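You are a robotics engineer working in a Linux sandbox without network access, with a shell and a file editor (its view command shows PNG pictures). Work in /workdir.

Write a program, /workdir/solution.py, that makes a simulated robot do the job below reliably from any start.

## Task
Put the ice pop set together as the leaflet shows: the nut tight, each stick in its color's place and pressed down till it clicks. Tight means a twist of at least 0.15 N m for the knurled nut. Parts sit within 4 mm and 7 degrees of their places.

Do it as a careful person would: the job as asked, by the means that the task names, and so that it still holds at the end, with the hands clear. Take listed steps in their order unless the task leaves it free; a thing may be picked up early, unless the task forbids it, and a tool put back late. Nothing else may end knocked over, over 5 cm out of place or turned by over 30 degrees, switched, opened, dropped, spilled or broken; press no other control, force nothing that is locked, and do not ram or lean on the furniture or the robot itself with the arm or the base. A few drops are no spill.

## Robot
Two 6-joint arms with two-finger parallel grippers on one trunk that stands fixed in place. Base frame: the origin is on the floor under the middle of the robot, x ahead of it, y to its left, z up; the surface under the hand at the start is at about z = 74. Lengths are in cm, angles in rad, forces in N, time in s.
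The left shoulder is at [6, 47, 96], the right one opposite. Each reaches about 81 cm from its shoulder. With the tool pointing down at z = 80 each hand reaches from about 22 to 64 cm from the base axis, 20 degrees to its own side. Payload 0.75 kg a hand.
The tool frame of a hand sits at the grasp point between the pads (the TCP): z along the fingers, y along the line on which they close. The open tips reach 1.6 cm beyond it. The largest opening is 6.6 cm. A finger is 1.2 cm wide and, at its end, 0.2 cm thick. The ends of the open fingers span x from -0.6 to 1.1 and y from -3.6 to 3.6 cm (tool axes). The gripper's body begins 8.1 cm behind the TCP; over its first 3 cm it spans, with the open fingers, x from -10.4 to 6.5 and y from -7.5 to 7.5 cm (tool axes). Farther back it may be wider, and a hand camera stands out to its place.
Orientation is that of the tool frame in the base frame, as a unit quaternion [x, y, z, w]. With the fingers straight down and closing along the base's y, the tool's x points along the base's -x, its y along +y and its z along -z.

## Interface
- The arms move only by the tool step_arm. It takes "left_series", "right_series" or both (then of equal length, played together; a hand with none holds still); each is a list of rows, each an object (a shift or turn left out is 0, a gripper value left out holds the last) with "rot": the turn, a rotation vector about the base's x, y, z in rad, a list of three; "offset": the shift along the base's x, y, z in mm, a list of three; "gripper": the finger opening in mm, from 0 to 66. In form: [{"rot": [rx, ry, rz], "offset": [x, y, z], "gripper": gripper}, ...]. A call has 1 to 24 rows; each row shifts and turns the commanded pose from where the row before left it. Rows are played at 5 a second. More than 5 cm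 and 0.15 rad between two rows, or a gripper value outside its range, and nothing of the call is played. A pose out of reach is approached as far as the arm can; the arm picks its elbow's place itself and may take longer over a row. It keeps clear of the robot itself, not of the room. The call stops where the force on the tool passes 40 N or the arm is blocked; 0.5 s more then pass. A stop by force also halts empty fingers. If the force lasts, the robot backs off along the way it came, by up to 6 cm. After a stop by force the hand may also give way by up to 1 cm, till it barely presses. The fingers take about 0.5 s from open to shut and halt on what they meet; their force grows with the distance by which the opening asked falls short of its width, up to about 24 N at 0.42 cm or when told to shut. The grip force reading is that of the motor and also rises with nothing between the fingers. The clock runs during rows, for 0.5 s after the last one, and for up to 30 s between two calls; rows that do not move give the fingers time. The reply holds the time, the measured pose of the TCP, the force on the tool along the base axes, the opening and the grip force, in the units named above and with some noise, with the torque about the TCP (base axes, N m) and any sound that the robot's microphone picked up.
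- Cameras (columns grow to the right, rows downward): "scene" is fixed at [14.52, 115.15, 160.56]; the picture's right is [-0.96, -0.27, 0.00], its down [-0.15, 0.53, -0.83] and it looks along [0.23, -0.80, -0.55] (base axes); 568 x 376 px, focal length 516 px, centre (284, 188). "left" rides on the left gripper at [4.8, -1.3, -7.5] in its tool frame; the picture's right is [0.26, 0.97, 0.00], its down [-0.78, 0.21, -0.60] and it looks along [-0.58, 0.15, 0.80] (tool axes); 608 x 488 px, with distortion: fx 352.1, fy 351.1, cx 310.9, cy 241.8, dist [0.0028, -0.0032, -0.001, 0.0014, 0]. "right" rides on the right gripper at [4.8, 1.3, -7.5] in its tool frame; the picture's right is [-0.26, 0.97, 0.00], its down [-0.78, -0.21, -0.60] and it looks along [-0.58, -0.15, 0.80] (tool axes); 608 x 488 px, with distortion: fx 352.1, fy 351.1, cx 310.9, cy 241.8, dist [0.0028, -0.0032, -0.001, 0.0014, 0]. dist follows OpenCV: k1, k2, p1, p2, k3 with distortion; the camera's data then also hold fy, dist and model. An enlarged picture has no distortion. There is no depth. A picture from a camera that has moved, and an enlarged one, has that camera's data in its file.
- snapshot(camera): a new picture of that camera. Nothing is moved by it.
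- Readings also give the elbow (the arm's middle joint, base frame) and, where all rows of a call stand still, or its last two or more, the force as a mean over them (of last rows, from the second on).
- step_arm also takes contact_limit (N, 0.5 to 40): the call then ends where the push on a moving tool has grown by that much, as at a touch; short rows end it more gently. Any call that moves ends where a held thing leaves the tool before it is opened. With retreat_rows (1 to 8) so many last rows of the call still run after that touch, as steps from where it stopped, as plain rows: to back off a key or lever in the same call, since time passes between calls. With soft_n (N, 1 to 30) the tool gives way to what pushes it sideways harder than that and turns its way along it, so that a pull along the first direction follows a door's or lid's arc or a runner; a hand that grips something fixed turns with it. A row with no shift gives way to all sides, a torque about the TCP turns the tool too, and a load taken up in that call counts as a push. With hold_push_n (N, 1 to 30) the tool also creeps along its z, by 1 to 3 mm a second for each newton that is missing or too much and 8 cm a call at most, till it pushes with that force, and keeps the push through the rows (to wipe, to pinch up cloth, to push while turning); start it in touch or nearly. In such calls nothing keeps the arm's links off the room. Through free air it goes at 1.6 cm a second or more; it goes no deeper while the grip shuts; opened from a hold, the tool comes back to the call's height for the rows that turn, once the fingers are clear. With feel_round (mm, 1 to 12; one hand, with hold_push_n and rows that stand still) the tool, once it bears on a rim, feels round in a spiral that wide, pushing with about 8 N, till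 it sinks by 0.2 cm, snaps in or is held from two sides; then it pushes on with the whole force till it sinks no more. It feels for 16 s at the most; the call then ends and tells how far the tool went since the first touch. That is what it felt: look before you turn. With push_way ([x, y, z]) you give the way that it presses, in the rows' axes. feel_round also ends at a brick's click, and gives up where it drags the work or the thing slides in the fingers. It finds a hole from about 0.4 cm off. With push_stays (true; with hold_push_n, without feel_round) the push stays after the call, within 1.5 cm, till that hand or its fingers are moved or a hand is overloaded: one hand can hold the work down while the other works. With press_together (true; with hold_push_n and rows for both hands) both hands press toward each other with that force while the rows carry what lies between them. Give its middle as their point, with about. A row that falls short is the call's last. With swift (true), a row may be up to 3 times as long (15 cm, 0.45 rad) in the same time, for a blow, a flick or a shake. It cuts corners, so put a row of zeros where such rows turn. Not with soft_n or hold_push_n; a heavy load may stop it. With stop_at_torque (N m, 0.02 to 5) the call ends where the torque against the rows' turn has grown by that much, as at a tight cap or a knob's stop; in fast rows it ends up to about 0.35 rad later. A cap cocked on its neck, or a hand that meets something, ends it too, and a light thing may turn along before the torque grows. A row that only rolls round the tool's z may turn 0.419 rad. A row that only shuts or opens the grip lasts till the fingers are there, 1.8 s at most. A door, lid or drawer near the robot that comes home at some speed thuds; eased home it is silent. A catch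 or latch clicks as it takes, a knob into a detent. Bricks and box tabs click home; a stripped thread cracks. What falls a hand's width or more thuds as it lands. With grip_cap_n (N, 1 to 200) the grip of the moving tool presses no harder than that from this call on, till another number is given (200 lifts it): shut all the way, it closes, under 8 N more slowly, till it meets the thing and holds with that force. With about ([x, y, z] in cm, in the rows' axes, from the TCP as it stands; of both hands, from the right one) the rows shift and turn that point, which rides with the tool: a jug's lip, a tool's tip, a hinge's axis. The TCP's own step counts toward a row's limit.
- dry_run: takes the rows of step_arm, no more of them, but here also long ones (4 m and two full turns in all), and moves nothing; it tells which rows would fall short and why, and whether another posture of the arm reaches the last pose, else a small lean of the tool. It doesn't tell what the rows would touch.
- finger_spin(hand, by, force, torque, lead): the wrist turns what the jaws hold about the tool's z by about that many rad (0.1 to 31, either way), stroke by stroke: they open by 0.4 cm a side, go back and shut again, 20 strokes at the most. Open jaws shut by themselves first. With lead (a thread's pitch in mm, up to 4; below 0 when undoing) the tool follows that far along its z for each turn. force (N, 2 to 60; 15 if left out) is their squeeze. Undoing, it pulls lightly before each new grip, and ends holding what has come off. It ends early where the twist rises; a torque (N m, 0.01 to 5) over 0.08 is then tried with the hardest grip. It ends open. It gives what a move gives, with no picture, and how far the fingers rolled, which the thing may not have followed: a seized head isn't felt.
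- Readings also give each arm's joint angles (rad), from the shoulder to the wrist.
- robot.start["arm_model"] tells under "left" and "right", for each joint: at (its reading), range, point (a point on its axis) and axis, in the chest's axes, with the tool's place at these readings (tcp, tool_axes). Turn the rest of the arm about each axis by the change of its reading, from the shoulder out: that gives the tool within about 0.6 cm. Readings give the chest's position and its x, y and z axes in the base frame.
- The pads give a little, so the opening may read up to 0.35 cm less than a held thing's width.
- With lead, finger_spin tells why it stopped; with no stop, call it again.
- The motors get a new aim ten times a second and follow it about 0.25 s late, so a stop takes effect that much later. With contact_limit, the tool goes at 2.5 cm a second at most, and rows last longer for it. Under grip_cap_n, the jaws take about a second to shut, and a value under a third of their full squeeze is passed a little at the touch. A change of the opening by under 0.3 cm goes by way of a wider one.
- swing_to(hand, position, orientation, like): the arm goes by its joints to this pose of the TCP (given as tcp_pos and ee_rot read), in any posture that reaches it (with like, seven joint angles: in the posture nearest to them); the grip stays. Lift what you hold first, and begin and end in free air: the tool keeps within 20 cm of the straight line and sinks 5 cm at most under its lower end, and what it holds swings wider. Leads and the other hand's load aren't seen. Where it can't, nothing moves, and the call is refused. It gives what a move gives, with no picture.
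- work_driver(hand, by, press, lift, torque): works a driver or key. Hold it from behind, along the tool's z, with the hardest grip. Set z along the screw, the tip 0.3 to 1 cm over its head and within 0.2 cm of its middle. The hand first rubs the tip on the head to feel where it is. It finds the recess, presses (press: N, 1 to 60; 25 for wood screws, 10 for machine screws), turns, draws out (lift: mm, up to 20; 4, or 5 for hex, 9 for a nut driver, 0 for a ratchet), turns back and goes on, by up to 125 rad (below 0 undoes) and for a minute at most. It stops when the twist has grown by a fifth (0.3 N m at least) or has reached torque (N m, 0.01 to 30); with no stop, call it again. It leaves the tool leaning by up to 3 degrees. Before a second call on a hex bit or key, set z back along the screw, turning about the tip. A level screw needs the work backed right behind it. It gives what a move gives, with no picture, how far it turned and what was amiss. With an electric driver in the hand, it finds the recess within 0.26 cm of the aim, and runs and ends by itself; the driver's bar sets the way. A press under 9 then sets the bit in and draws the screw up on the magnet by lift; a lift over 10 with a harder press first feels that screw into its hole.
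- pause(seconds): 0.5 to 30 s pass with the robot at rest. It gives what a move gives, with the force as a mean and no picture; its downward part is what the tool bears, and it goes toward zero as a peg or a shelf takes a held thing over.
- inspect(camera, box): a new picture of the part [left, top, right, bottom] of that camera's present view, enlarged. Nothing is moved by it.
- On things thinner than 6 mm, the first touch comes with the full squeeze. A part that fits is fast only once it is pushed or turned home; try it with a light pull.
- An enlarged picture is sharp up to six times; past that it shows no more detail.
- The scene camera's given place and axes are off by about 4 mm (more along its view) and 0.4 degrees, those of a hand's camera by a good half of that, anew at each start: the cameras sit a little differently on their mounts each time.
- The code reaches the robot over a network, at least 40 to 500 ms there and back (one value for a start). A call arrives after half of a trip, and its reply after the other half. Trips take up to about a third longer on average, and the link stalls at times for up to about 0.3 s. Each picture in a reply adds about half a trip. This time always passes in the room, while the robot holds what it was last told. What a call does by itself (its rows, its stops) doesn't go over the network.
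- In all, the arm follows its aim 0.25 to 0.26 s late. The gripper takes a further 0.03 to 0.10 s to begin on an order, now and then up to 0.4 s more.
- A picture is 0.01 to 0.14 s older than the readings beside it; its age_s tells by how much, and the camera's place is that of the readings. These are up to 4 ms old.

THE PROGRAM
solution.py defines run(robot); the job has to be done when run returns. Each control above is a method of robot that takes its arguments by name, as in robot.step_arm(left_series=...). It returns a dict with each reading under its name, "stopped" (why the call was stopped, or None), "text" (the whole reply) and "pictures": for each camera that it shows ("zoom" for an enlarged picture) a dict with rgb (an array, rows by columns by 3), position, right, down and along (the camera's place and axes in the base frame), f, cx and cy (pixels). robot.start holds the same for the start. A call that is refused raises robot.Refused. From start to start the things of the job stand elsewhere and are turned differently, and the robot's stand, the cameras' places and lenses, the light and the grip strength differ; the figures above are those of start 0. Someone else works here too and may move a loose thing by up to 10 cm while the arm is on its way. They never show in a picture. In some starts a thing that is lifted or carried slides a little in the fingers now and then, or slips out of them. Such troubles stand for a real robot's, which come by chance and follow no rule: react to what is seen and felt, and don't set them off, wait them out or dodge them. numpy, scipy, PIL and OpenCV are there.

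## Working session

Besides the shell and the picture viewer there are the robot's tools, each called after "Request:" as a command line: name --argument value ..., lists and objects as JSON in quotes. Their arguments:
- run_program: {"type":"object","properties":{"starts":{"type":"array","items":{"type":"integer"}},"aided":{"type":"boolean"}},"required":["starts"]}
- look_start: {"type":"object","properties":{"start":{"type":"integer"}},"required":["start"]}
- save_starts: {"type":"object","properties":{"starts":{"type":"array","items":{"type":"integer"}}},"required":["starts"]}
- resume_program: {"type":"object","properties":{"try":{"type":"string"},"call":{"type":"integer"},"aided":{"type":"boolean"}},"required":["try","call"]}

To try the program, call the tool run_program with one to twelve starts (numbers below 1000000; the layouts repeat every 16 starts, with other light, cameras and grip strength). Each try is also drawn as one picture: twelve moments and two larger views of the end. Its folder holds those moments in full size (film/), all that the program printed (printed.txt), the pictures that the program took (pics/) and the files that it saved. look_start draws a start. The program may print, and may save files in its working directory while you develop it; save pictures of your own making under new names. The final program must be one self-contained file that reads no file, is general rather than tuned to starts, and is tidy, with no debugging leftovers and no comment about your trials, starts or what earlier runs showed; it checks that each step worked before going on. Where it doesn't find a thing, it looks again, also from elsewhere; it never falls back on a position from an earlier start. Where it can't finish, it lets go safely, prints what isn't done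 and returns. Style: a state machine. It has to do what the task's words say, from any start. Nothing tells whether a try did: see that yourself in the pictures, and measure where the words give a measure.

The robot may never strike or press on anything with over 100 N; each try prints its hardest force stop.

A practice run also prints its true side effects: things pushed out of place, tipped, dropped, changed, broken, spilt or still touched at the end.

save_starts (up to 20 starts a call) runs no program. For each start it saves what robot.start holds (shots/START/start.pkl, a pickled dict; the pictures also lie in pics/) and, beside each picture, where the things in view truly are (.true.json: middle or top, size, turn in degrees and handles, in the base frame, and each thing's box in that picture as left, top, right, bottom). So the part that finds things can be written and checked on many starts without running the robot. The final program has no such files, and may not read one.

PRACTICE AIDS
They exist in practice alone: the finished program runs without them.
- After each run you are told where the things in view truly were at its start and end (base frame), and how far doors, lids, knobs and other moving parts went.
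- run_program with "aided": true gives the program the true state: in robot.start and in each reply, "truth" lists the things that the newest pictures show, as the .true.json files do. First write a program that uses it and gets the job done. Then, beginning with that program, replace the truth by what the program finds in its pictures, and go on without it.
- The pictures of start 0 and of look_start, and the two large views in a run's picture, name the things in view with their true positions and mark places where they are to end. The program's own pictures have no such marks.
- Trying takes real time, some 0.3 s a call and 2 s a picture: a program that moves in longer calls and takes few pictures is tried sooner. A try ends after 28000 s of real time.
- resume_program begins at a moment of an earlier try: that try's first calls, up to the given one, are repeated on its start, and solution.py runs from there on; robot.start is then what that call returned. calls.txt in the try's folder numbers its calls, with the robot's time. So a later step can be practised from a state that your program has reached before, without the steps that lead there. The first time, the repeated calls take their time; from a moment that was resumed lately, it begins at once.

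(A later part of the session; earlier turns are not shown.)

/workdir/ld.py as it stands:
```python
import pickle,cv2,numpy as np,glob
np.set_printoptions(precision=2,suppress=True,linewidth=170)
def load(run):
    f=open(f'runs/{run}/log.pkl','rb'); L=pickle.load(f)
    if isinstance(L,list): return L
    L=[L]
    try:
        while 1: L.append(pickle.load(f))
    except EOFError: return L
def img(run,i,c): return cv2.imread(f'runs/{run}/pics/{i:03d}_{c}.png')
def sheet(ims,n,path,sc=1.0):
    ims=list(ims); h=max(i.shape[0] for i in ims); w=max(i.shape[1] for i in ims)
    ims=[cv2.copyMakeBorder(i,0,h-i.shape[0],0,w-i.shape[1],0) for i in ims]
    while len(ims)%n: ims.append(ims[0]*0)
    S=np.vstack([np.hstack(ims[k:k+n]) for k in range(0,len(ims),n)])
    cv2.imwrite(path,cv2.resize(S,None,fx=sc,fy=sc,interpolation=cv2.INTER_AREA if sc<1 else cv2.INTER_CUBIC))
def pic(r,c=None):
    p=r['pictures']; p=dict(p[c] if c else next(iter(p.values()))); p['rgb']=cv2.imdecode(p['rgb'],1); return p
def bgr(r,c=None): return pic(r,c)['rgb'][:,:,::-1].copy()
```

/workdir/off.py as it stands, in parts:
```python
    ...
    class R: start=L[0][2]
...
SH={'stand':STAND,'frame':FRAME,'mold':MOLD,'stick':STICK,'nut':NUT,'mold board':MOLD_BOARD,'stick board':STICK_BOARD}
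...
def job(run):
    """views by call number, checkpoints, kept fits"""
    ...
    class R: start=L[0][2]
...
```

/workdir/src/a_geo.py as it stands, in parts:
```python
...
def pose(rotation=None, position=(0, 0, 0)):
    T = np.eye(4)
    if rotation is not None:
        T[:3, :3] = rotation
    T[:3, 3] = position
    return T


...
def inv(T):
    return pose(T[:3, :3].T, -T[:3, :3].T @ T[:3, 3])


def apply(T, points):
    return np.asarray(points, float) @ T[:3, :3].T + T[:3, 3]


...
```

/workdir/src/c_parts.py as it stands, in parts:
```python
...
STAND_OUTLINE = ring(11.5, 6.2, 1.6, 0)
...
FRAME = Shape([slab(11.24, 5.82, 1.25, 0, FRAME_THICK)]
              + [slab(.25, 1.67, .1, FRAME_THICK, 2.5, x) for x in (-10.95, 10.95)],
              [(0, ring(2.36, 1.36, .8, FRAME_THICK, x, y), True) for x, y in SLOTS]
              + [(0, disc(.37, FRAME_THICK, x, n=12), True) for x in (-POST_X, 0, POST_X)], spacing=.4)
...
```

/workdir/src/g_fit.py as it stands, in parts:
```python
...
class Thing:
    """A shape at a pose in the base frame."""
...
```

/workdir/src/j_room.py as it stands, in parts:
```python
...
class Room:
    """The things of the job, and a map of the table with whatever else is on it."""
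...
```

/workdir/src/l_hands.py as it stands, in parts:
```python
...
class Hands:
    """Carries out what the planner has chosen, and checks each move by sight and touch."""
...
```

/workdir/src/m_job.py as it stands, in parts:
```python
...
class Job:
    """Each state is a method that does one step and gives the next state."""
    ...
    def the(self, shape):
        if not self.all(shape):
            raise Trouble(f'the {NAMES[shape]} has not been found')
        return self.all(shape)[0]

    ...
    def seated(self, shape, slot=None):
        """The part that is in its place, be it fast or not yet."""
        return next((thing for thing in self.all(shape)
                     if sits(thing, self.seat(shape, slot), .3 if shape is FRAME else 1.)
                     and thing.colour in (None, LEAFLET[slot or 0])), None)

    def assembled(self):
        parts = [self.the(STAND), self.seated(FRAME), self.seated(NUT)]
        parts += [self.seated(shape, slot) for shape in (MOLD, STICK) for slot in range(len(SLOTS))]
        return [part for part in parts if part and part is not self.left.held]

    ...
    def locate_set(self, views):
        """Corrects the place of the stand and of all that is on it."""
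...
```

```bash
cd /workdir && cat src/m_job.py
```

```text
# ---------------------------------------------------------------- the state machine

State = enum.Enum('State', 'CALIBRATE SURVEY STAND FRAME NUT SCREW TIGHTEN MOLDS STICKS CHECK RECOVER LEAVE DONE')
LEAFLET = ('blue', 'purple', 'pink', 'pink', 'purple', 'blue')
COUNTS = {STAND: 1, FRAME: 1, NUT: 1, MOLD: len(SLOTS), STICK: len(SLOTS), MOLD_BOARD: 1, STICK_BOARD: 1}
STROKE, SNUG, TIGHT, FIRM_TWIST, WRIST_FRICTION = 5.4, .1, .15, .35, .1
STICK_PUSHES = (18., 26.)
# The heights above the table at which a part may have come to lie.
FLOORS = (0., 2.7, 7.3, 10.5)
# A mold may lean toward or away from the hand's camera by more than its picture shows.
UNSEEN_TILTS = np.array([0, 0, -5, 5, -10, 10]) * DEG
# How the set may have slid or turned on the table under the hand's work.
SHOVES = [level(x, y, 0, yaw * DEG) for yaw in (0, -6, 6) for x in (0, -1.3, 1.3) for y in (0, -1.3, 1.3)]
SHOVES += [turn(EZ * sign * yaw * DEG) for yaw in range(10, 91, 5) for sign in (-1, 1)]
MOST_TROUBLES, MOST_STEPS = 12, 150


def cheapest(choices):
    return min(choices, key=lambda choice: choice.cost, default=NO_CHOICE)


def sits(thing, seat, proud=.4):
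    """Whether a thing is in this seat, either way round, or no more than so far above it."""
    off = inv(seat) @ thing.pose
    return (norm(off[:2, 3]) < .5 and abs(off[2, 3]) < proud and off[2, 2] > .98
            and (abs(off[0, 0]) > .98 or thing.shape is NUT))


def nearest_way(T, wanted):
    return min(both_ways(T), key=lambda way: norm(delta(way, wanted)[:3]))


class Job:
    """Each state is a method that does one step and gives the next state."""

    def __init__(self, robot):
        self.rig = Rig(robot)
        self.left, self.right = self.rig.arms
        self.room = self.planner = self.hands = None
        self.done, self.missing, self.troubles, self.checks = set(), [], collections.Counter(), 0

    def run(self, state=State.CALIBRATE):
        for step in itertools.count():
            if state is State.DONE:
                return
            if step == MOST_STEPS:
                state = State.LEAVE
            CHECKPOINT(self, state) #DEBUG
            try:
                state = getattr(self, state.name.lower())()
            except Exception as trouble:
                print(f'{state.name}: {trouble}')
                NOTE('TROUBLE', trouble if isinstance(trouble, Trouble) else traceback.format_exc()) #DEBUG
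                self.troubles[state] += 1
                if state is State.LEAVE:
                    state = State.LEAVE if self.troubles[state] < 3 else State.DONE
                elif self.troubles.total() > MOST_TROUBLES:
                    state = State.LEAVE
                else:
                    state = State.RECOVER if self.room else State.CALIBRATE

    # ------------------------------------------------ what is where

    def all(self, shape):
        return [thing for thing in self.room.things if thing.shape is shape]

    def the(self, shape):
        if not self.all(shape):
            raise Trouble(f'the {NAMES[shape]} has not been found')
        return self.all(shape)[0]

    def seat(self, shape, slot=None):
        height = {FRAME: 0, NUT: FRAME_THICK, MOLD: FRAME_THICK - FLANGE_Z, STICK: FRAME_THICK - FLANGE_Z + MOLD_TOP}
        return self.the(STAND).pose @ shift(*((0, 0) if slot is None else SLOTS[slot]), POST_TOP + height[shape])

    def seated(self, shape, slot=None):
        """The part that is in its place, be it fast or not yet."""
        return next((thing for thing in self.all(shape)
                     if sits(thing, self.seat(shape, slot), .3 if shape is FRAME else 1.)
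                     and thing.colour in (None, LEAFLET[slot or 0])), None)

    def assembled(self):
        parts = [self.the(STAND), self.seated(FRAME), self.seated(NUT)]
        parts += [self.seated(shape, slot) for shape in (MOLD, STICK) for slot in range(len(SLOTS))]
        return [part for part in parts if part and part is not self.left.held]

    def loose(self, shape):
        assembled = self.assembled()
        return [thing for thing in self.all(shape) if thing not in assembled]

    def locate_set(self, views):
        """Corrects the place of the stand and of all that is on it."""
        parts = self.assembled()
        leader = self.the(FRAME if self.seated(FRAME) in parts else STAND)
        on_leader = [inv(leader.pose) @ part.pose for part in parts]
        self.hands.locate(leader, views, shoves=SHOVES,
                          riders=[part for part in parts if part in self.done and part is not leader])
        placed = righted(leader.pose)
        for part, T in zip(parts, on_leader):
            part.pose = placed @ T

    def survey_views(self):
        """Views of the whole table; each survey takes them from other places than the one before."""
        views, lap = [], self.troubles.total()
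        aside = shift(*rot(EZ * 2.4 * lap) @ EX * 3 * bool(lap))
        for arm in self.rig.arms:
            if not arm.aim_known:
                arm.find_aim()
            arm.move(parking(arm), opening=WIDEST)
        for arm in self.rig.arms:
            for T in survey_poses(arm):
                varied = aside @ T @ turn(EZ * .25 * np.sin(2. * lap))
                arm.move(varied if arm.reaches(varied) else T, pace=4.8)
                views.append(arm.look())
            arm.move(parking(arm))
        return views

    def find_set(self, views):
        """The stand and the parts that are done, wherever they have been moved together."""
        frame, parts = self.the(FRAME), [self.the(STAND), *self.done]
        on_frame = [inv(frame.pose) @ part.pose for part in parts]

        def fitted(guess):
            T = nearest_way(guess.pose, frame.pose)
            riders = [part.at(T @ on) for part, on in zip(parts, on_frame) if part is not frame]
            return fit(frame.at(T), views_of(guess.middle, views, 10), .8, freedom(tilt=.3, height=.2), riders)

        guesses = [frame] + Plan(views).search(frame.at(shift(z=TABLE + POST_TOP)), POST_TOP + FRAME_THICK, 4)
        seen = max(map(fitted, guesses), key=lambda thing: thing.score)
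        NOTE('set', seen.score, delta(frame.pose, seen.pose) / [DEG, DEG, DEG, 1, 1, 1]) #DEBUG
        if seen.score < .38:
            self.done.clear()
            return []
        for part, on in zip(parts, on_frame):
            part.pose = righted(seen.pose) @ on
        for slot in range(len(SLOTS)):
            top = self.seated(STICK, slot) or self.seated(MOLD, slot)
            if top in self.done:
                seen = fit(top, views_of(top.middle, views, 10), .5, freedom(1, 1, .2, .2), self.room.but(top))
                if seen.score < .38:
                    self.done.remove(top)
        return [self.the(STAND), *self.done]

    def take_stock(self, views, expected):
        """Checks the things that were known, searches for all others and maps the table."""
        known = self.find_set(views) if self.done else []
        for thing in [thing for thing in expected if thing not in known]:
            seen = fit(thing, views_of(thing.middle, views, 10), .5, freedom(tilt=3, height=.3),
                       [t for t in expected if t is not thing])
            NOTE('stock', thing.name, seen.score, seen.in_view) if seen.score < .6 else 0 #DEBUG
            if seen.score > .5 and (thing.shape.radius > 10 or can_rest(seen, known)):
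                thing.pose = seen.pose
                known.append(thing)
        finder = Finder(views, known)

        def lacking(shape, colour=None):
            wanted = LEAFLET.count(colour) if colour else COUNTS[shape]
            return wanted - sum(thing.shape is shape and thing.colour == colour for thing in finder.known)

        def search_around(*shapes):
            for thing in self.missing:
                if thing.shape in shapes and lacking(thing.shape, thing.colour):
                    finder.strayed(thing)

        self.missing += [thing for thing in expected if thing not in known]
        if lacking(STAND):
            finder.stand()
        if lacking(FRAME):
            finder.frame()
        search_around(STAND, FRAME)
        if lacking(MOLD):
            finder.upright_molds(lacking(MOLD))
        for board in (MOLD_BOARD, STICK_BOARD):
            if lacking(board):
                finder.board(board)
        Room(views, finder.known)
        for colour in sorted(set(LEAFLET)):
            if lacking(STICK, colour):
                finder.sticks(colour, lacking(STICK, colour))
        for floor in FLOORS:
            if lacking(NUT):
                finder.nut(floor)
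            if lacking(MOLD):
                finder.fallen_molds(lacking(MOLD), floor)
        search_around(MOLD, STICK)
        self.missing = [thing for thing in self.missing if lacking(thing.shape, thing.colour)]
        self.room = Room(views, sorted(finder.known, key=lambda thing: -thing.shape.radius))
        self.planner, self.hands = Planner(self.rig, self.room), Hands(self.rig, self.room)
        NOTE('things', len(finder.known)) #DEBUG

    def shift_aside(self, things, shunned=None, depth=2):
        """Lays one of these things where it is handier, or else one that is in its way; tells whether it did."""
        small = [thing for shape in (MOLD, STICK, NUT) for thing in self.loose(shape)]
        for (grasps, limit), ignored in itertools.product(((grasps_of, 13.), (skew_grasps_of, 50.)),
                                                          ([], small)[:depth]):
            choice = cheapest(self.planner.take(thing, self.rig.arms, grasps(thing.shape),
                                                self.planner.onto_table(thing, shunned), limit, ignored)
                              for thing in things)
            if choice.thing and not ignored:
                self.hands.pick(choice)
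                self.hands.put_down(choice.arm, choice.place)
                return True
            if choice.thing:
                points, wanted = swept(approach(choice.thing.pose @ choice.grasp.tool, choice.way_in),
                                       choice.grasp.opening)
                in_the_way = [thing for thing in small if thing is not choice.thing
                              and (thing.shape.distance(apply(inv(thing.pose), points)) < wanted).any()]
                if self.shift_aside(in_the_way, points, depth - 1):
                    return True
        return False

    def clear_track(self, stand, haul):
        """Takes away one thing that lies on the stand or where it is to be dragged; tells whether it did."""
        widened = STAND_OUTLINE + 1.5 * haul.any() * np.sign(STAND_OUTLINE)
        corners = np.vstack([apply(stand.pose, STAND_OUTLINE), apply(stand.pose, widened) + haul])
        track = spatial.Delaunay(corners[:, :2])
        in_the_way = [thing for shape in (MOLD, STICK, NUT) for thing in self.all(shape)
                      if track.find_simplex(apply(thing.pose, shape.cloud)[:, :2]).max() >= 0]
        return self.shift_aside(in_the_way, self.room.cells[track.find_simplex(self.room.cells) >= 0])

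    def make_handy(self, shape):
        if not self.shift_aside([self.the(STAND)] if shape is STAND else self.loose(shape)):
            raise Trouble(f'no loose {NAMES[shape]} can be taken')

    # ------------------------------------------------ states

    def calibrate(self):
        """Looks the table over, and learns from these pictures how the joints and the cameras truly sit."""
        views = self.survey_views()
        calibration = Calibration(views, self.rig.arms)
        calibration.by_texture()
        finder = Finder(views)
        plates = finder.stand() + finder.frame()
        molds = finder.upright_molds(6)
        plates += finder.board(STICK_BOARD)
        for thing in plates + molds:
            x, y, z = thing.pose[:3, 3]
            z = z if thing in molds else TABLE + 1.95 * (thing.shape is FRAME)
            thing.pose = level(x, y, z, heading(thing.pose[:, 0]))
        calibration.by_shapes(plates + molds,
                              [freedom(tilt=.03, height=.5 if t in molds else .01) for t in plates + molds])
        for view in views:
            view.mask_fingers()
        self.take_stock(views, [])
        return State.STAND

    def survey(self):
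        self.take_stock(self.survey_views(), self.room.things)
        return State.STAND

    def stand(self):
        """Sets the stand where the left hand can work on it from straight above."""
        stand, arm = self.the(STAND), self.left
        if self.seated(FRAME):
            return State.FRAME
        if abs(span(arm, stand.middle) - EASY_SPAN) < 11 and apply(stand.pose, STAND_OUTLINE)[:, 2].max() < TABLE + .6:
            return State.STAND if self.clear_track(stand, np.zeros(3)) else State.FRAME
        choice = self.planner.take(stand, [arm], grasps_of(STAND), self.planner.onto_table(stand), 20.)
        farthest = LIFTING_SPAN - self.troubles[State.STAND]
        if not choice.thing:
            farthest = min(farthest, span(arm, stand.middle) - 3)
        haul = self.planner.haul(stand, arm, farthest)
        if self.clear_track(stand, haul):
            return State.STAND
        if not choice.thing:
            tug = self.planner.take(stand, self.rig.arms, tugs(), self.planner.along(stand, haul), 20.)
            if tug.thing:
                self.hands.drag(tug)
            else:
                self.make_handy(STAND)
            return State.STAND
        self.hands.seize(choice)
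        NOTE('haul', haul, span(arm, stand.middle)) #DEBUG
        if haul.any():
            arm.move(pose(None, haul + EZ * .5) @ arm.tool, pace=1.)
        arm.move(shift(z=4) @ arm.tool, pace=1.)
        if arm.opening < choice.grasp.width / 2:
            self.hands.lay_down(arm)
            raise Trouble('the stand has slid in the fingers')
        self.hands.inspect_load(arm)
        self.hands.put_down(arm, choice.place)
        return State.STAND

    def frame(self):
        frame, arm = self.the(FRAME), self.left
        if self.seated(FRAME):
            self.done.add(frame)
            return State.NUT
        choice = self.planner.take(frame, [arm], grasps_by(FRAME, 'middle'),
                                   self.planner.into(frame, [self.seat(FRAME)], 5), 15.)
        if not choice.thing:
            self.make_handy(FRAME)
            return State.FRAME
        views = []
        for back in (7., 0.):
            self.hands.travel(arm, shift(z=5) @ choice.place @ choice.grasp.tool @ shift(x=back), WIDEST)
            views.append(arm.look())

        def sight(view):
            self.hands.locate(self.the(STAND), [view], .5, freedom(.1, .15, .3, .02))
            return nearest_way(self.seat(FRAME), choice.place)

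        self.locate_set(views)
        self.hands.pick(choice)
        self.hands.travel(arm, self.hands.holding_at(arm, nearest_way(self.seat(FRAME), choice.place), 4))
        place = self.hands.put_on_pins(arm, sight, STUD_TOP - POST_TOP + .35, [(.85, 1.2), (-.3, .25)])
        self.hands.let_go(arm)
        frame.pose = place
        self.locate_set([arm.look()])
        return State.FRAME

    def over_stud(self, wrist):
        """The nut's seat, turned so that the left hand holds the nut there with its last joint at this angle."""
        seat = self.seat(NUT)
        return seat @ turn(EZ * (self.left.link.inverse(seat @ BY_TOP.tool)[5] - wrist))

    def sight_stud(self, view):
        self.locate_set([view])
        stud = fit(Thing(STUD, self.over_stud(-STROKE / 2)), [view], .25, freedom(.1, .1, .1, .03),
                   self.all(NUT) + self.all(FRAME))
        NOTE('stud', stud.score, (stud.pose - self.seat(NUT))[:3, 3]) #DEBUG
        return stud.pose

    def nut(self):
        nut, arm = self.the(NUT), self.left
        if self.seated(NUT):
            return State.MOLDS if nut in self.done else State.SCREW
        nut.pose = righted(nut.pose)
        choice = self.planner.take(nut, [arm], grasps_by(NUT, 'top'), lambda *_: (0, self.seat(NUT)))
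        if not choice.thing:
            self.make_handy(NUT)
            return State.NUT
        self.hands.pick(choice)
        arm.in_hand = arm.in_hand @ choice.grasp.tool @ inv(BY_TOP.tool)
        self.hands.travel(arm, self.hands.holding_at(arm, self.over_stud(-STROKE / 2), 5.5))
        place = self.hands.put_on_pins(arm, self.sight_stud, STUD_TOP - POST_TOP - FRAME_THICK + .35, [(.35, .7)])
        arm.roll(STROKE, stop_at_torque=SNUG)
        NOTE('nut started', self.hands.offset(arm, place), arm.read('ft_force'), arm.twist) #DEBUG
        self.hands.let_go(arm)
        nut.pose = shift(z=.5) @ place
        return State.SCREW

    def take_nut(self, wrist):
        """Takes the nut on its stud, with the last joint at this angle and the fingertips well above the frame."""
        arm = self.left
        if norm(arm.tool[:3, 3] - self.the(NUT).middle) > 2.2:
            self.hands.travel(arm, self.over_stud(wrist) @ BY_TOP.tool @ shift(z=-3), BY_TOP.opening)
        self.locate_set([arm.look()])
        goal = self.over_stud(wrist) @ BY_TOP.tool @ shift(z=-.25)
        if norm(delta(goal, arm.tool)[3:]) > .5:
            arm.move(goal, pace=1.)
        arm.settle(goal, tolerance=.1)
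        if abs(arm.grip(0) - BY_TOP.width) > .3:
            raise Trouble('the nut is not on its stud')

    def screw(self):
        """Runs the nut down stroke by stroke; a light push keeps the stand from turning along."""
        arm = self.left
        for _ in range(12):
            self.take_nut(-STROKE / 2)
            arm.bear_down(10)
            free = arm.roll(STROKE, .4, stop_at_torque=SNUG)
            NOTE('stroke', free, arm.q[5], (arm.tool - self.seat(NUT))[:3, 3], arm.read('ft_force'), arm.twist) #DEBUG
            if not free:
                self.hands.let_go(arm)
                return State.TIGHTEN
            arm.ease_off()
            arm.grip(BY_TOP.opening)
            arm.roll(-STROKE)
        raise Trouble('the nut does not run down')

    def tighten(self):
        """Sees that the nut is down on the frame, and turns it in small steps till it takes a firm twist.

        The twist counts only as long as the fingertips are off the frame.
        """
        arm, nut = self.left, self.the(NUT)
        views = [arm.look()]
        self.locate_set(views)
        seen = max((fit(nut.at(shift(z=z) @ self.seat(NUT)), views, .3, freedom(.1, 1, .02, .3)) for z in (0, .4, .8)),
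                   key=lambda thing: thing.score)
        NOTE('nut height', seen.score, delta(self.seat(NUT), seen.pose)[3:], keep=[seen]) #DEBUG
        if seen.score < .3:
            raise Trouble('the nut is not on its stud')
        nut.pose, twists = seen.pose, [0, 0]
        if not sits(nut, self.seat(NUT), .3):
            return State.SCREW
        self.take_nut(-1.)
        arm.bear_down(15)
        while len(twists) < 40 and np.mean(twists[-2:]) < FIRM_TWIST:
            arm.roll(.03 if twists[-1] > TIGHT else .07)
            if (arm.tool - self.seat(NUT))[2, 3] < FINGER_TIP + .15:
                break
            twists.append(arm.twist)
        NOTE('tighten', np.array(twists), arm.read('ft_force'), (arm.tool - self.seat(NUT))[2, 3] - FINGER_TIP) #DEBUG
        arm.roll(-.03)
        arm.ease_off()
        self.hands.let_go(arm)
        if np.mean(sorted(twists)[-3:]) < TIGHT + WRIST_FRICTION:
            return State.SCREW
        self.done.add(nut)
        return State.MOLDS

    def bring_over(self, place, height):
        """Carries the left hand's load over a place in the set, looks at both and gives the corrected place."""
        arm, on_stand = self.left, inv(self.the(STAND).pose) @ place
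        if height:
            self.hands.travel(arm, self.hands.holding_at(arm, place, height))
        self.locate_set([self.hands.inspect_load(arm)])
        return self.the(STAND).pose @ on_stand

    def molds(self):
        arm, choice = self.left, NO_CHOICE
        self.done.update(part for part in self.assembled() if part.shape is MOLD)
        seats = [self.seat(MOLD, slot) for slot in range(len(SLOTS)) if not self.seated(MOLD, slot)]
        if not seats:
            return State.STICKS
        for mold in self.loose(MOLD):
            choice = cheapest([choice, self.planner.take(mold, [arm], grasps_by(MOLD, 'neck'),
                                                         self.planner.into(mold, seats, 10), min(choice.cost, 9.))])
        if not choice.thing:
            self.make_handy(MOLD)
            return State.MOLDS
        self.hands.pick(choice)
        place = choice.place
        for tilt in UNSEEN_TILTS:
            place = self.bring_over(place, 10)
            arm.in_hand = between_pads(turn(EY * tilt)) @ arm.in_hand
            self.hands.lower(arm, place, 7., .2)
            if self.hands.sink(arm, place, 4.5, 2.):
                self.hands.lower(arm, place, 2., .1, EZ * FLANGE_Z)
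                if self.hands.sink(arm, place, -.1):
                    self.hands.let_go(arm, 1.)
                    choice.thing.pose = place
                    self.hands.locate(choice.thing, [arm.look()], reach=.4)
                    choice.thing.pose = place
                    return State.MOLDS
        raise Trouble('the mold does not go into its slot')

    def sticks(self):
        arm, choice = self.left, NO_CHOICE
        waiting = [slot for slot in range(len(SLOTS)) if self.seated(STICK, slot) not in self.done]
        if not waiting:
            return State.CHECK
        for slot in waiting:
            if self.seated(STICK, slot):
                return self.press_again(slot)

        def into_mold(stick):
            return self.planner.into(stick,
                                     [self.seat(STICK, slot) for slot in waiting if LEAFLET[slot] == stick.colour], 7)

        for stick in self.loose(STICK):
            for hand, grasps, sequel in ((arm, grasps_by(STICK, 'handle'), into_mold(stick)),
                                         (self.right, grasps_of(STICK), self.planner.hand_over)):
                choice = cheapest([choice, self.planner.take(stick, [hand], grasps, sequel, min(choice.cost, 9.))])
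        if not choice.thing:
            self.make_handy(STICK)
            return State.STICKS
        stick, place = choice.thing, choice.place
        self.hands.pick(choice)
        if choice.arm is not arm:
            self.change_hands(choice.place)
            _, place = into_mold(stick)(arm, grasp_in(arm), np.inf)
            if place is None:
                raise Trouble('the mold is out of reach')
        place, self.rig.snapped = self.bring_over(place, 7), False
        self.hands.lower(arm, place, 6., .2, EZ * BLADE_END)
        for peck, force in zip(PECKS, np.linspace(*STICK_PUSHES, 9)):
            stick.DBG = place #DEBUG
            trim = self.hands.poise(arm, place, .8, peck)
            if self.hands.press_home(arm, [trim, -EZ * .18, -EZ * .18], force):
                self.hands.let_go(arm)
                stick.pose = place
                self.done.add(stick)
                return State.STICKS
            arm.move(shift(z=2.5) @ arm.tool, pace=1.)
            place = self.bring_over(place, 0)
        raise Trouble('the stick does not click')

    def change_hands(self, meeting):
        """Passes a stick from the right hand to the left; if it has slid on the way, the meeting is planned anew."""
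        for _ in range(3):
            if meeting is None:
                break
            place, taking = meeting
            if self.hands.hold_out(self.right, place):
                return self.hands.pass_over(taking)
            _, meeting = self.planner.hand_over(self.right, grasp_in(self.right), 15.)
        raise Trouble('the stick cannot be passed on as it is held')

    def press_again(self, slot):
        """Presses on a stick that stands in its mold but may not be home."""
        stick = self.seated(STICK, slot)
        place = nearest_way(self.seat(STICK, slot), stick.pose)
        choice = self.planner.take(stick, [self.left], grasps_by(STICK, 'handle'), self.planner.into(stick, [place], 0))
        if not choice.thing:
            raise Trouble('the stick cannot be taken')
        self.hands.seize(choice)
        stick.DBG = place #DEBUG
        self.rig.snapped = False
        try:
            self.hands.press_home(self.left, [], np.mean(STICK_PUSHES))
        finally:
            self.hands.let_go(self.left)
        stick.pose = place
        self.done.add(stick)
        return State.STICKS

    def check(self):
        """Looks the finished set over from all sides."""
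        views = self.hands.look_around(self.left, self.the(NUT).middle, 4, 21.)
        self.locate_set(views)
        self.checks += 1
        for part in self.assembled()[2:]:
            seen = fit(part, views, .6, freedom(3, 3, .3, .3), self.room.but(part))
            NOTE('check', part.name, seen.score, seen.in_view, delta(part.pose, seen.pose) / [DEG, DEG, DEG, 1, 1, 1]) #DEBUG
            if seen.score < (.15 if part.shape is MOLD else .4):
                self.done.discard(part)
                raise Trouble(f'a {part.name} has left its place')
            if part.shape is STICK and not sits(seen, part.pose, .25):
                self.done.discard(part)
        return State.STICKS if self.lacks() and self.checks < 3 else State.LEAVE

    def lacks(self):
        """What is not done, in words."""
        count = collections.Counter(part.shape for part in self.done)
        goals = ((FRAME, 'the frame is not on the stand'), (NUT, 'the nut is not tight'),
                 (MOLD, '{} of the molds not in the frame'), (STICK, '{} of the sticks not pressed home'))
        return [words.format(COUNTS[shape] - count[shape]) for shape, words in goals if count[shape] < COUNTS[shape]]

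    def recover(self):
        """Empties and parks both hands, so that the table can be looked over anew."""
        self.empty_hands(self.troubles[State.RECOVER] % 3 < 2)
        return State.SURVEY

    def leave(self):
        if self.room:
            self.empty_hands(not self.troubles[State.LEAVE])
        return State.DONE

    def empty_hands(self, by_plan):
        """Parks the hands; a load is put down first, on a spot chosen for it or else right below."""
        for arm in self.rig.arms:
            if arm.held and (arm.grip(0) < EMPTY or (arm is self.left and arm.held is self.right.held)):
                arm.held.pose, arm.held = arm.tool @ arm.in_hand, None
            if not arm.held:
                if norm(arm.tool[:3, 3] - parking(arm)[:3, 3]) > 4:
                    self.hands.let_go(arm, .6)
                self.hands.park(arm)
        for arm in self.rig.arms:
            if arm.held and by_plan:
                _, place = self.planner.onto_table(arm.held)(arm, grasp_in(arm), np.inf)
                self.hands.put_down(arm, arm.taken_from if place is None else place)
            elif arm.held:
                self.hands.lay_down(arm)
            self.hands.park(arm)


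def run(robot):
    job = Job(robot)
    job.run()
    print('Not done: ' + '; '.join(job.lacks()) if job.lacks() else 'The ice pop set is put together.')
```

```bash
cd /workdir && cat src/l_hands.py
```

```text
# ---------------------------------------------------------------- handling things

EMPTY = .1
# Where a part is tried on its pins, one after the other: shifts along x and y, and a turn.
PECKS = [(0, 0, 0)] * 2 + [(*(rot(EZ * 2.4 * k) @ EX)[:2] * (.07 + .01 * k), (k % 3 - 1) * .04 * k * DEG)
                           for k in range(13)]
# How a load may have moved in the fingers, a little or a lot: turns about and shifts along the tool's axes.
SLIDES = [step * size for step in np.diag([.1, .12, .1, .5, .1, .5]) for size in (-4, -3, -2, -1, 1, 2, 3, 4)]
SWINGS = [np.array([0, angle, 0, x, 0, z]) for angle in np.linspace(-1.6, 1.6, 15) for x in (-1, 0, 1)
          for z in (-1, 0, 1, 2)]


def parking(arm):
    return around_shoulder(arm, .55, 32, 28, 0., -.2)


class Hands:
    """Carries out what the planner has chosen, and checks each move by sight and touch."""

    def __init__(self, rig, room):
        self.rig, self.room = rig, room

    @staticmethod
    def bulk(arm):
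        """Points on the hand and on its load, in the tool frame."""
        points = hand_points(WIDEST)[0]
        return np.vstack([points, apply(arm.in_hand, arm.held.shape.cloud)]) if arm.held else points

    def raised(self, arm, T, floor):
        """A pose with the hand and its load above a level; it is drawn toward the shoulder if it has to be."""
        inward = arm.link.shoulder + unit((T[:3, 3] - arm.link.shoulder) * [1, 1, 0]) * 40 - T[:3, 3]
        upright = unit(np.cross(T[:3, 2], -EZ)) * tilt_of(T)
        for pull, right in sorted(itertools.product(np.linspace(0, 1, 11), repeat=2), key=lambda s: s[0] + 2 * s[1]):
            goal = moved(T, np.r_[upright * right, inward * [pull, pull, 0]])
            goal = shift(z=max(floor - apply(goal, self.bulk(arm))[:, 2].min(), 0)) @ goal
            if arm.reaches(goal):
                break
        return goal

    def climb(self, arm, low, floor):
        """The way from a pose up above a level; a load that could roll off is taken well in from the table's edge."""
        high = self.raised(arm, low, floor)
        if arm.held and arm.held.shape.radius < 10:
            from_edge = apply(high @ arm.in_hand, arm.held.shape.middle)[0] - self.room.front
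            inland = shift(x=max(INLAND - from_edge, 0)) @ high
            for share in (0, .35, .7, 1):
                corner = moved(low, delta(low, high) * share)
                way = [moved(corner, delta(corner, inland) * t) for t in np.linspace(0, 1, 8)]
                points = np.vstack([apply(T, self.bulk(arm)) for T in way[1:]])
                gap = self.room.distances(points, self.room.but(arm.held)).min()
                if gap > 1.5 and arm.reaches(*way, slack=LEAST_SLACK):
                    return [corner, inland]
        return [high]

    def travel(self, arm, goal, opening=None):
        """Goes to a pose over the top of the things on the way."""
        start = arm.tool
        line = np.linspace(start[:2, 3], goal[:2, 3], 20)
        passed = [thing for thing in self.room.but(arm.held) if norm(line - thing.middle[:2], axis=1).min() < 22]
        floor = 2.5 + max([TABLE + 9] + [apply(thing.pose, thing.shape.cloud)[:, 2].max() for thing in passed])
        for extra in range(0, 10, 2):
            up, down = (self.climb(arm, T, floor + extra) for T in (start, goal))
            postures = arm.path(arm.solve(up[-1]), arm.solve(down[-1]), 5.)
            if min(apply(arm.link.forward(q), self.bulk(arm))[:, 2].min() for q in postures) > floor - 1:
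                break
        if not arm.aim_known:
            arm.move(*up)
            arm.find_aim()
            up = up[-1:]
        arm.bias = np.zeros(6)
        arm.move(*up, *down[::-1], goal, pace=3. if arm.held else 4.5, opening=opening)

    def park(self, arm):
        if norm(arm.tool[:3, 3] - parking(arm)[:3, 3]) > 4:
            self.travel(arm, parking(arm), None if arm.held else WIDEST)

    def make_room(self, arm, point):
        """Parks the other arm if it is anywhere near the way to a point."""
        other = self.rig.right if arm is self.rig.left else self.rig.left
        if norm(np.linspace(arm.tool[:2, 3], point[:2], 9) - other.tool[:2, 3], axis=1).min() < 36:
            self.park(other)

    def locate(self, thing, views, reach=.8, free=RESTING, shoves=(), riders=()):
        """Corrects the place of a thing that rests where it was seen, or has moved by about one of these shoves."""
        others, riders = self.room.but(thing, *riders), [(rider, inv(thing.pose) @ rider.pose) for rider in riders]
        seen = fit(thing, views, reach, free, others, riders=riders)
        for shove in shoves:
            if seen.score > .64:
                break
            guess = fit(thing.at(thing.pose @ shove), views, 2., free, others, riders=riders)
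            if guess.score > max(seen.score + .08, .55) and guess.in_view > 15:
                NOTE('shoved', seen.score, guess.score) #DEBUG
                seen = guess
        NOTE('locate', thing.name, thing.colour, seen.score, seen.in_view, delta(thing.pose, seen.pose) / [DEG, DEG, DEG, 1, 1, 1], keep=[seen]) #DEBUG
        if seen.score < min(.45, .1 * seen.in_view - .2):
            raise Trouble(f'the {thing.name} is not where it was')
        thing.pose = seen.pose

    def check_boards(self, view):
        """Sees that the boards in view are still where they were found; each of them is doubted but once."""
        for board in self.room.things:
            near = norm(board.middle - view.tool[:3, 3]) < 30
            if board.shape in (MOLD_BOARD, STICK_BOARD) and board.score > .5 and near:
                seen = fit(board, [view], .5, RESTING, self.room.but(board))
                if seen.in_view > 40 and seen.score < .28:
                    board.score = seen.score
                    raise Trouble(f'the {board.name} is not where it was')

    def inspect_load(self, arm, reach=.8):
        """Finds how the load sits in the fingers, also if it has slid or turned; gives the view that showed it."""
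        view, thing = arm.look(), arm.held
        if arm.opening < EMPTY:
            raise Trouble(f'the {thing.name} has slipped out of the fingers')
        loose = np.r_[np.array([.2, .2, .2] if thing.shape is NUT else [4, 12, 4]) * DEG, .4, .2, .4]

        def slid(step):
            T = view.tool @ between_pads(moved(np.eye(4), step)) @ arm.in_hand
            return fit(thing.at(T), [view], reach, loose, axes=view.tool[:3, :3])

        seen = slid(np.zeros(6))
        NOTE('load at first', seen.score) if seen.score < .5 else 0 #DEBUG
        for steps, doubtful, in_view in ((SLIDES, .5, 0), (SWINGS, .42, 6)):
            if seen.score < doubtful:
                better = [guess for guess in map(slid, steps)
                          if guess.score > seen.score + .1 and guess.in_view > in_view]
                seen = max(better, key=lambda guess: guess.score, default=seen)
        NOTE('load', thing.name, seen.score, seen.in_view, delta(arm.in_hand, inv(view.tool) @ seen.pose) / [DEG, DEG, DEG, 1, 1, 1], arm.opening, keep=[seen]) #DEBUG
        if seen.score < .25:
            raise Trouble(f'the {thing.name} is not in the fingers as it should be')
        arm.in_hand, thing.pose = inv(view.tool) @ seen.pose, seen.pose
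        return view

    def close_on(self, arm, thing, grasp, way):
        """Goes in from the standoff and shuts the fingers."""
        goal = thing.pose @ grasp.tool
        arm.move(pose(None, way * .46) @ goal, pace=2.)
        arm.settle(pose(None, way * .46) @ goal, tolerance=.15)
        for short in (0, .35):
            arm.move(pose(None, unit(way) * short) @ goal, pace=1.)
            arm.settle(pose(None, unit(way) * short) @ goal, tolerance=.15, tries=2)
            excess = arm.grip(0) - grasp.width
            NOTE('grip', thing.name, grasp.part, grasp.width, arm.opening, delta(goal, arm.tool) / [DEG, DEG, DEG, 1, 1, 1]) #DEBUG
            if arm.opening > EMPTY and abs(excess) < .62:
                break
            arm.grip(grasp.opening)
            if short or excess < 0:
                raise Trouble(f'the fingers missed the {thing.name}')
        arm.held, arm.in_hand, arm.taken_from = thing, inv(arm.tool) @ thing.pose, thing.pose
        arm.in_hand[1, 3] = inv(grasp.tool)[1, 3]

    def seize(self, choice):
        arm, thing, grasp = choice.arm, choice.thing, choice.grasp
        NOTE('seize', thing.name, thing.colour, thing.middle, arm.side, grasp.part, grasp.width, 'tilt', tilt_of(thing.pose @ grasp.tool) / DEG, 'then', tilt_of((choice.place[0] if len(choice.place) == 2 else choice.place) @ grasp.tool) / DEG, 'cost', choice.cost, choice.way_out) #DEBUG
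        self.make_room(arm, thing.middle)
        self.travel(arm, pose(None, choice.way_in) @ thing.pose @ grasp.tool, grasp.opening)
        view = arm.look()
        self.check_boards(view)
        self.locate(thing, [view])
        self.close_on(arm, thing, grasp, choice.way_in)

    def pick(self, choice):
        self.seize(choice)
        choice.arm.move(pose(None, choice.way_out) @ choice.arm.tool, pace=1.5)
        self.inspect_load(choice.arm)

    @staticmethod
    def holding_at(arm, place, height):
        """The tool's pose that has the load at a height over a place."""
        return shift(z=height) @ place @ inv(arm.in_hand)

    @staticmethod
    def offset(arm, place):
        return (arm.tool @ arm.in_hand - place)[:3, 3]

    def lower(self, arm, place, height, tolerance, point=(0, 0, 0)):
        """Brings the load to a height over its place, with one of its points as exact as asked."""
        goal = self.holding_at(arm, place, height)
        arm.move(goal, pace=1.5)
        arm.settle(goal, apply(arm.in_hand, point), tolerance)

    def sink(self, arm, place, *heights):
        """Lowers the load gently through these heights over its place; tells whether it met nothing on the way."""
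        for height in heights:
            arm.move(self.holding_at(arm, place, height), pace=.6)
            NOTE('sink', arm.held.name, height, self.offset(arm, place)) #DEBUG
            if self.offset(arm, place)[2] > height + .9:
                return False
        return True

    def poise(self, arm, place, clear, peck):
        """Brings the load down to a clear height over its place; gives the step that trims what it is off."""
        x, y, yaw = peck
        start = place @ level(x, y, clear, yaw)
        self.lower(arm, start, .55, .07)
        arm.move(self.holding_at(arm, start, 0), pace=.3)
        NOTE('peck', x, y, self.offset(arm, place) @ arm.tool[:3, :3]) #DEBUG
        return -.7 * self.offset(arm, start)

    def put_on_pins(self, arm, sight, clear, stages):
        """Lowers the load onto pins from a clear height; if it lands on top, it is tried again a little to the side.

        sight(view) tells the load's place. A stage is a height to aim for and one that the load has to pass.
        """
        hover = arm.tool
        for peck in PECKS:
            place = sight(self.inspect_load(arm, .5))
            trim, height = self.poise(arm, place, clear, peck), clear
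            for aim, mark in stages:
                arm.nudge([trim] + [EZ * (aim - height) / 4] * 4)
                NOTE('  down', aim, self.offset(arm, place) @ arm.tool[:3, :3], self.offset(arm, place)[2], arm.read('ft_force')) #DEBUG
                trim, height = 0 * trim, aim
                if self.offset(arm, place)[2] > mark:
                    break
            else:
                return place
            arm.move(shift(z=1.5) @ arm.tool, hover, pace=1.)
        raise Trouble(f'the {arm.held.name} does not go on')

    def press_home(self, arm, lead_in, force):
        """Takes these steps, then presses the load ever harder, up to a force; tells whether it snapped in."""
        for steps in [lead_in + [arm.downward * .25] * 3] + [[arm.downward * .3]] * 7:
            arm.nudge(steps)
            NOTE('press', self.rig.snapped, delta(arm.held.DBG, arm.tool @ arm.in_hand) / [DEG, DEG, DEG, 1, 1, 1], arm.read('ft_force')) #DEBUG
            if self.rig.snapped or arm.push > force:
                break
        arm.ease_off()
        return self.rig.snapped

    def let_go(self, arm, spare=1.2):
        """Opens the fingers and draws them back along their length."""
        if arm.held:
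            arm.held.pose, arm.held = arm.tool @ arm.in_hand, None
        arm.grip(min(arm.opening + spare, WIDEST))
        backs = [arm.tool @ shift(z=-back) for back in (STANDOFF, 3., 1.5)]
        arm.move(*[T for T in backs if arm.reaches(T, slack=0)][:1], pace=2.)

    def put_down(self, arm, place):
        thing = arm.held
        self.make_room(arm, place[:3, 3])
        self.travel(arm, self.holding_at(arm, place, 3.5))
        self.check_boards(self.inspect_load(arm, .5))
        self.lower(arm, place, 2., .2)
        if not self.sink(arm, place, .9, -.15):
            self.room.bare &= ~self.room.footprint([thing.at(place)])
            raise Trouble(f'the {thing.name} does not come down to the table')
        self.let_go(arm, 2.)
        thing.pose = place
        self.find_again(arm, thing)

    def drag(self, choice):
        arm, thing = choice.arm, choice.thing
        way = (choice.place - thing.pose)[:3, 3]
        self.seize(choice)
        arm.move(pose(None, way + EZ * .3) @ arm.tool, pace=1.)
        self.let_go(arm, 2.)
        thing.pose = choice.place
        self.find_again(arm, thing)

    def lay_down(self, arm):
        """Lowers the load where it is, till it bears on something, and lets it go."""
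        drop = apply(arm.tool, self.bulk(arm))[:, 2].min() - TABLE
        self.rig.play({arm: [{'offset': [0, 0, -drop / 2]}] * 20}, may_stop=True, contact_limit=12)
        arm.lose_aim()
        self.let_go(arm)

    def find_again(self, arm, thing):
        """Looks from several sides how a thing has come to lie."""
        views = [arm.look()] + self.look_around(arm, thing.middle, 2)
        seen = fit(thing, views, 1.6, FREE, self.room.but(thing))
        NOTE('again', thing.name, seen.score, delta(thing.pose, seen.pose) / [DEG, DEG, DEG, 1, 1, 1], keep=[seen]) #DEBUG
        if seen.score < .45 or not can_rest(seen, self.room.but(thing)):
            raise Trouble(f'the {thing.name} did not stay where it was put')
        thing.pose = righted(seen.pose) if thing.shape in (NUT, STAND) else seen.pose

    def look_around(self, arm, point, count, height=18.):
        """Views of a point from different sides."""
        bearing, views = heading(point - arm.link.shoulder), []
        for spin in np.linspace(-1, 1, count) * (.3 + .45 * count) * (1 if arm.q[5] > 0 else -1):
            for lean in (0, .3, .6):
                T = downward(point * [1, 1, 0] + EZ * (TABLE + height), bearing + spin, lean, bearing)
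                back = rot(EZ * (bearing + spin)) @ EX * .45 * (T[2, 3] - point[2]) + rot(EZ * bearing) @ EX * lean * 12
                T = pose(None, -back) @ T
                if arm.reaches(T) and self.room.hand_gap([T], WIDEST, self.room.but(arm.held)) > 1:
                    self.travel(arm, T, None if arm.held else WIDEST)
                    views.append(arm.look())
                    break
        return views

    def hold_out(self, arm, place):
        """Holds the load at a place in the air; tells whether it still sits in the fingers about as it did."""
        self.make_room(arm, place[:3, 3])
        self.travel(arm, self.holding_at(arm, place, 0))
        self.inspect_load(arm, .5)
        return norm(delta(place, arm.held.pose)[:3]) < 20 * DEG

    def pass_over(self, taking):
        """The left hand takes the right hand's stick by its handle."""
        left, right = self.rig.arms
        stick = right.held
        self.travel(left, stick.pose @ taking.tool @ shift(z=-STANDOFF - 1), taking.opening)
        seen = fit(stick, [left.look()], 1.2, freedom(3, 3, .4, .4))
        NOTE('meet', seen.score, delta(stick.pose, seen.pose) / [DEG, DEG, DEG, 1, 1, 1], keep=[seen]) #DEBUG
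        if seen.score < .35:
            raise Trouble('the left hand does not see the stick')
        stick.pose = seen.pose
        self.close_on(left, stick, taking, stick.pose[:3, 2] * STANDOFF)
        left.taken_from = right.taken_from
        self.let_go(right, 2.)
        self.inspect_load(left)
```

```bash
cd /workdir && export OMP_NUM_THREADS=1 && cat > t62.py <<'EOF'
# locate_set on single recorded views from the recorded result itself: lists the troubles
import off; from off import *
for run in sys.argv[1:]:
    g,V,P,K=job(run); ks=sorted(P); res=collections.Counter()
    for c,w,ts in [k for k in K if k[1]=='locate' and k[2][0].shape is FRAME and k[2][0].pose[2,3]>80]:
        p=P[max(k for k in ks if k<c)]; true=ts[0].pose
        J=Job.__new__(Job); J.rig=g; J.left,J.right=g.arms
        th=[Thing(SH[n],T.copy(),col) for n,T,col in p['things']]; R=J.room=Room.__new__(Room); R.things=th; J.done={t for t,d in zip(th,p['done']) if d}; J.hands=Hands(g,R)
        if not J.seated(FRAME) or c not in V.calls: continue
        F=J.the(FRAME); D=true@inv(F.pose)
        for t in J.assembled(): t.pose=D@t.pose
        t0=time.process_time()
        try: J.locate_set([V[c]]); e=np.abs(apply(F.pose,STAND_OUTLINE)-apply(true,STAND_OUTLINE)).max(); res['ok' if e<.35 else 'WRONG']+=1; what='ok %.2f'%e
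        except Trouble: res['trouble']+=1; what='trouble'
        dt=time.process_time()-t0
        if dt>1 or what=='trouble': print('  ',c,p['state'],what,'recorded score %.2f view %.0f'%(ts[0].score,ts[0].in_view),'%.1fs'%dt)
    print(run,dict(res),flush=True)
EOF
grep -n "^import\|^from" off.py | head; sed -i '2s/$/; import time/' t62.py; (timeout 500 python t62.py 025_start41 026_start48 > /tmp/a.txt 2>&1 &) ; timeout 500 python t62.py 026_start52 026_start55; cat /tmp/a.txt
```

```text
1:from ld import *
2:import time,json,os,sys
   206 NUT ok 0.01 recorded score 0.00 view 0 1.5s
   317 MOLDS ok 0.04 recorded score 0.00 view 0 1.4s
   341 MOLDS ok 0.05 recorded score 0.00 view 0 1.7s
   362 MOLDS ok 0.01 recorded score 0.00 view 0 2.6s
   383 MOLDS ok 0.03 recorded score 0.00 view 0 3.7s
   406 MOLDS ok 0.09 recorded score 0.00 view 0 4.2s
   426 MOLDS trouble recorded score 0.00 view 0 5.1s
   462 STICKS trouble recorded score 0.00 view 0 6.3s
   495 STICKS ok 0.09 recorded score 0.00 view 0 4.6s
   531 STICKS ok 0.10 recorded score 0.00 view 0 6.5s
   639 STICKS trouble recorded score 0.00 view 0 8.7s
026_start52 {'ok': 21, 'trouble': 3}
   301 MOLDS ok 0.04 recorded score 0.00 view 0 1.3s
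   322 MOLDS ok 0.07 recorded score 0.00 view 0 1.6s
   343 MOLDS trouble recorded score 0.00 view 0 2.5s
   360 MOLDS ok 0.09 recorded score 0.00 view 0 3.6s
   380 MOLDS ok 0.08 recorded score 0.00 view 0 4.2s
   427 MOLDS trouble recorded score 0.00 view 0 5.8s
   461 STICKS ok 0.08 recorded score 0.00 view 0 4.0s
   494 STICKS ok 0.06 recorded score 0.00 view 0 5.3s
   565 STICKS ok 0.07 recorded score 0.00 view 0 7.2s
   600 STICKS trouble recorded score 0.00 view 0 8.1s
026_start55 {'ok': 21, 'trouble': 3}
   351 MOLDS ok 0.02 recorded score 0.00 view 0 1.4s
   372 MOLDS ok 0.08 recorded score 0.00 view 0 1.7s
   391 MOLDS ok 0.03 recorded score 0.00 view 0 2.7s
   415 MOLDS ok 0.02 recorded score 0.00 view 0 3.5s
   442 MOLDS ok 0.08 recorded score 0.00 view 0 3.7s
   489 MOLDS trouble recorded score 0.00 view 0 5.8s
   495 MOLDS trouble recorded score 0.00 view 0 5.6s
   501 MOLDS trouble recorded score 0.00 view 0 5.6s
   507 MOLDS ok 0.10 recorded score 0.00 view 0 5.4s
   580 STICKS trouble recorded score 0.00 view 0 7.1s
   618 STICKS ok 0.09 recorded score 0.00 view 0 7.9s
   654 STICKS ok 0.05 recorded score 0.00 view 0 7.1s
   743 STICKS trouble recorded score 0.00 view 0 9.7s
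025_start41 {'ok': 23, 'trouble': 5}
```

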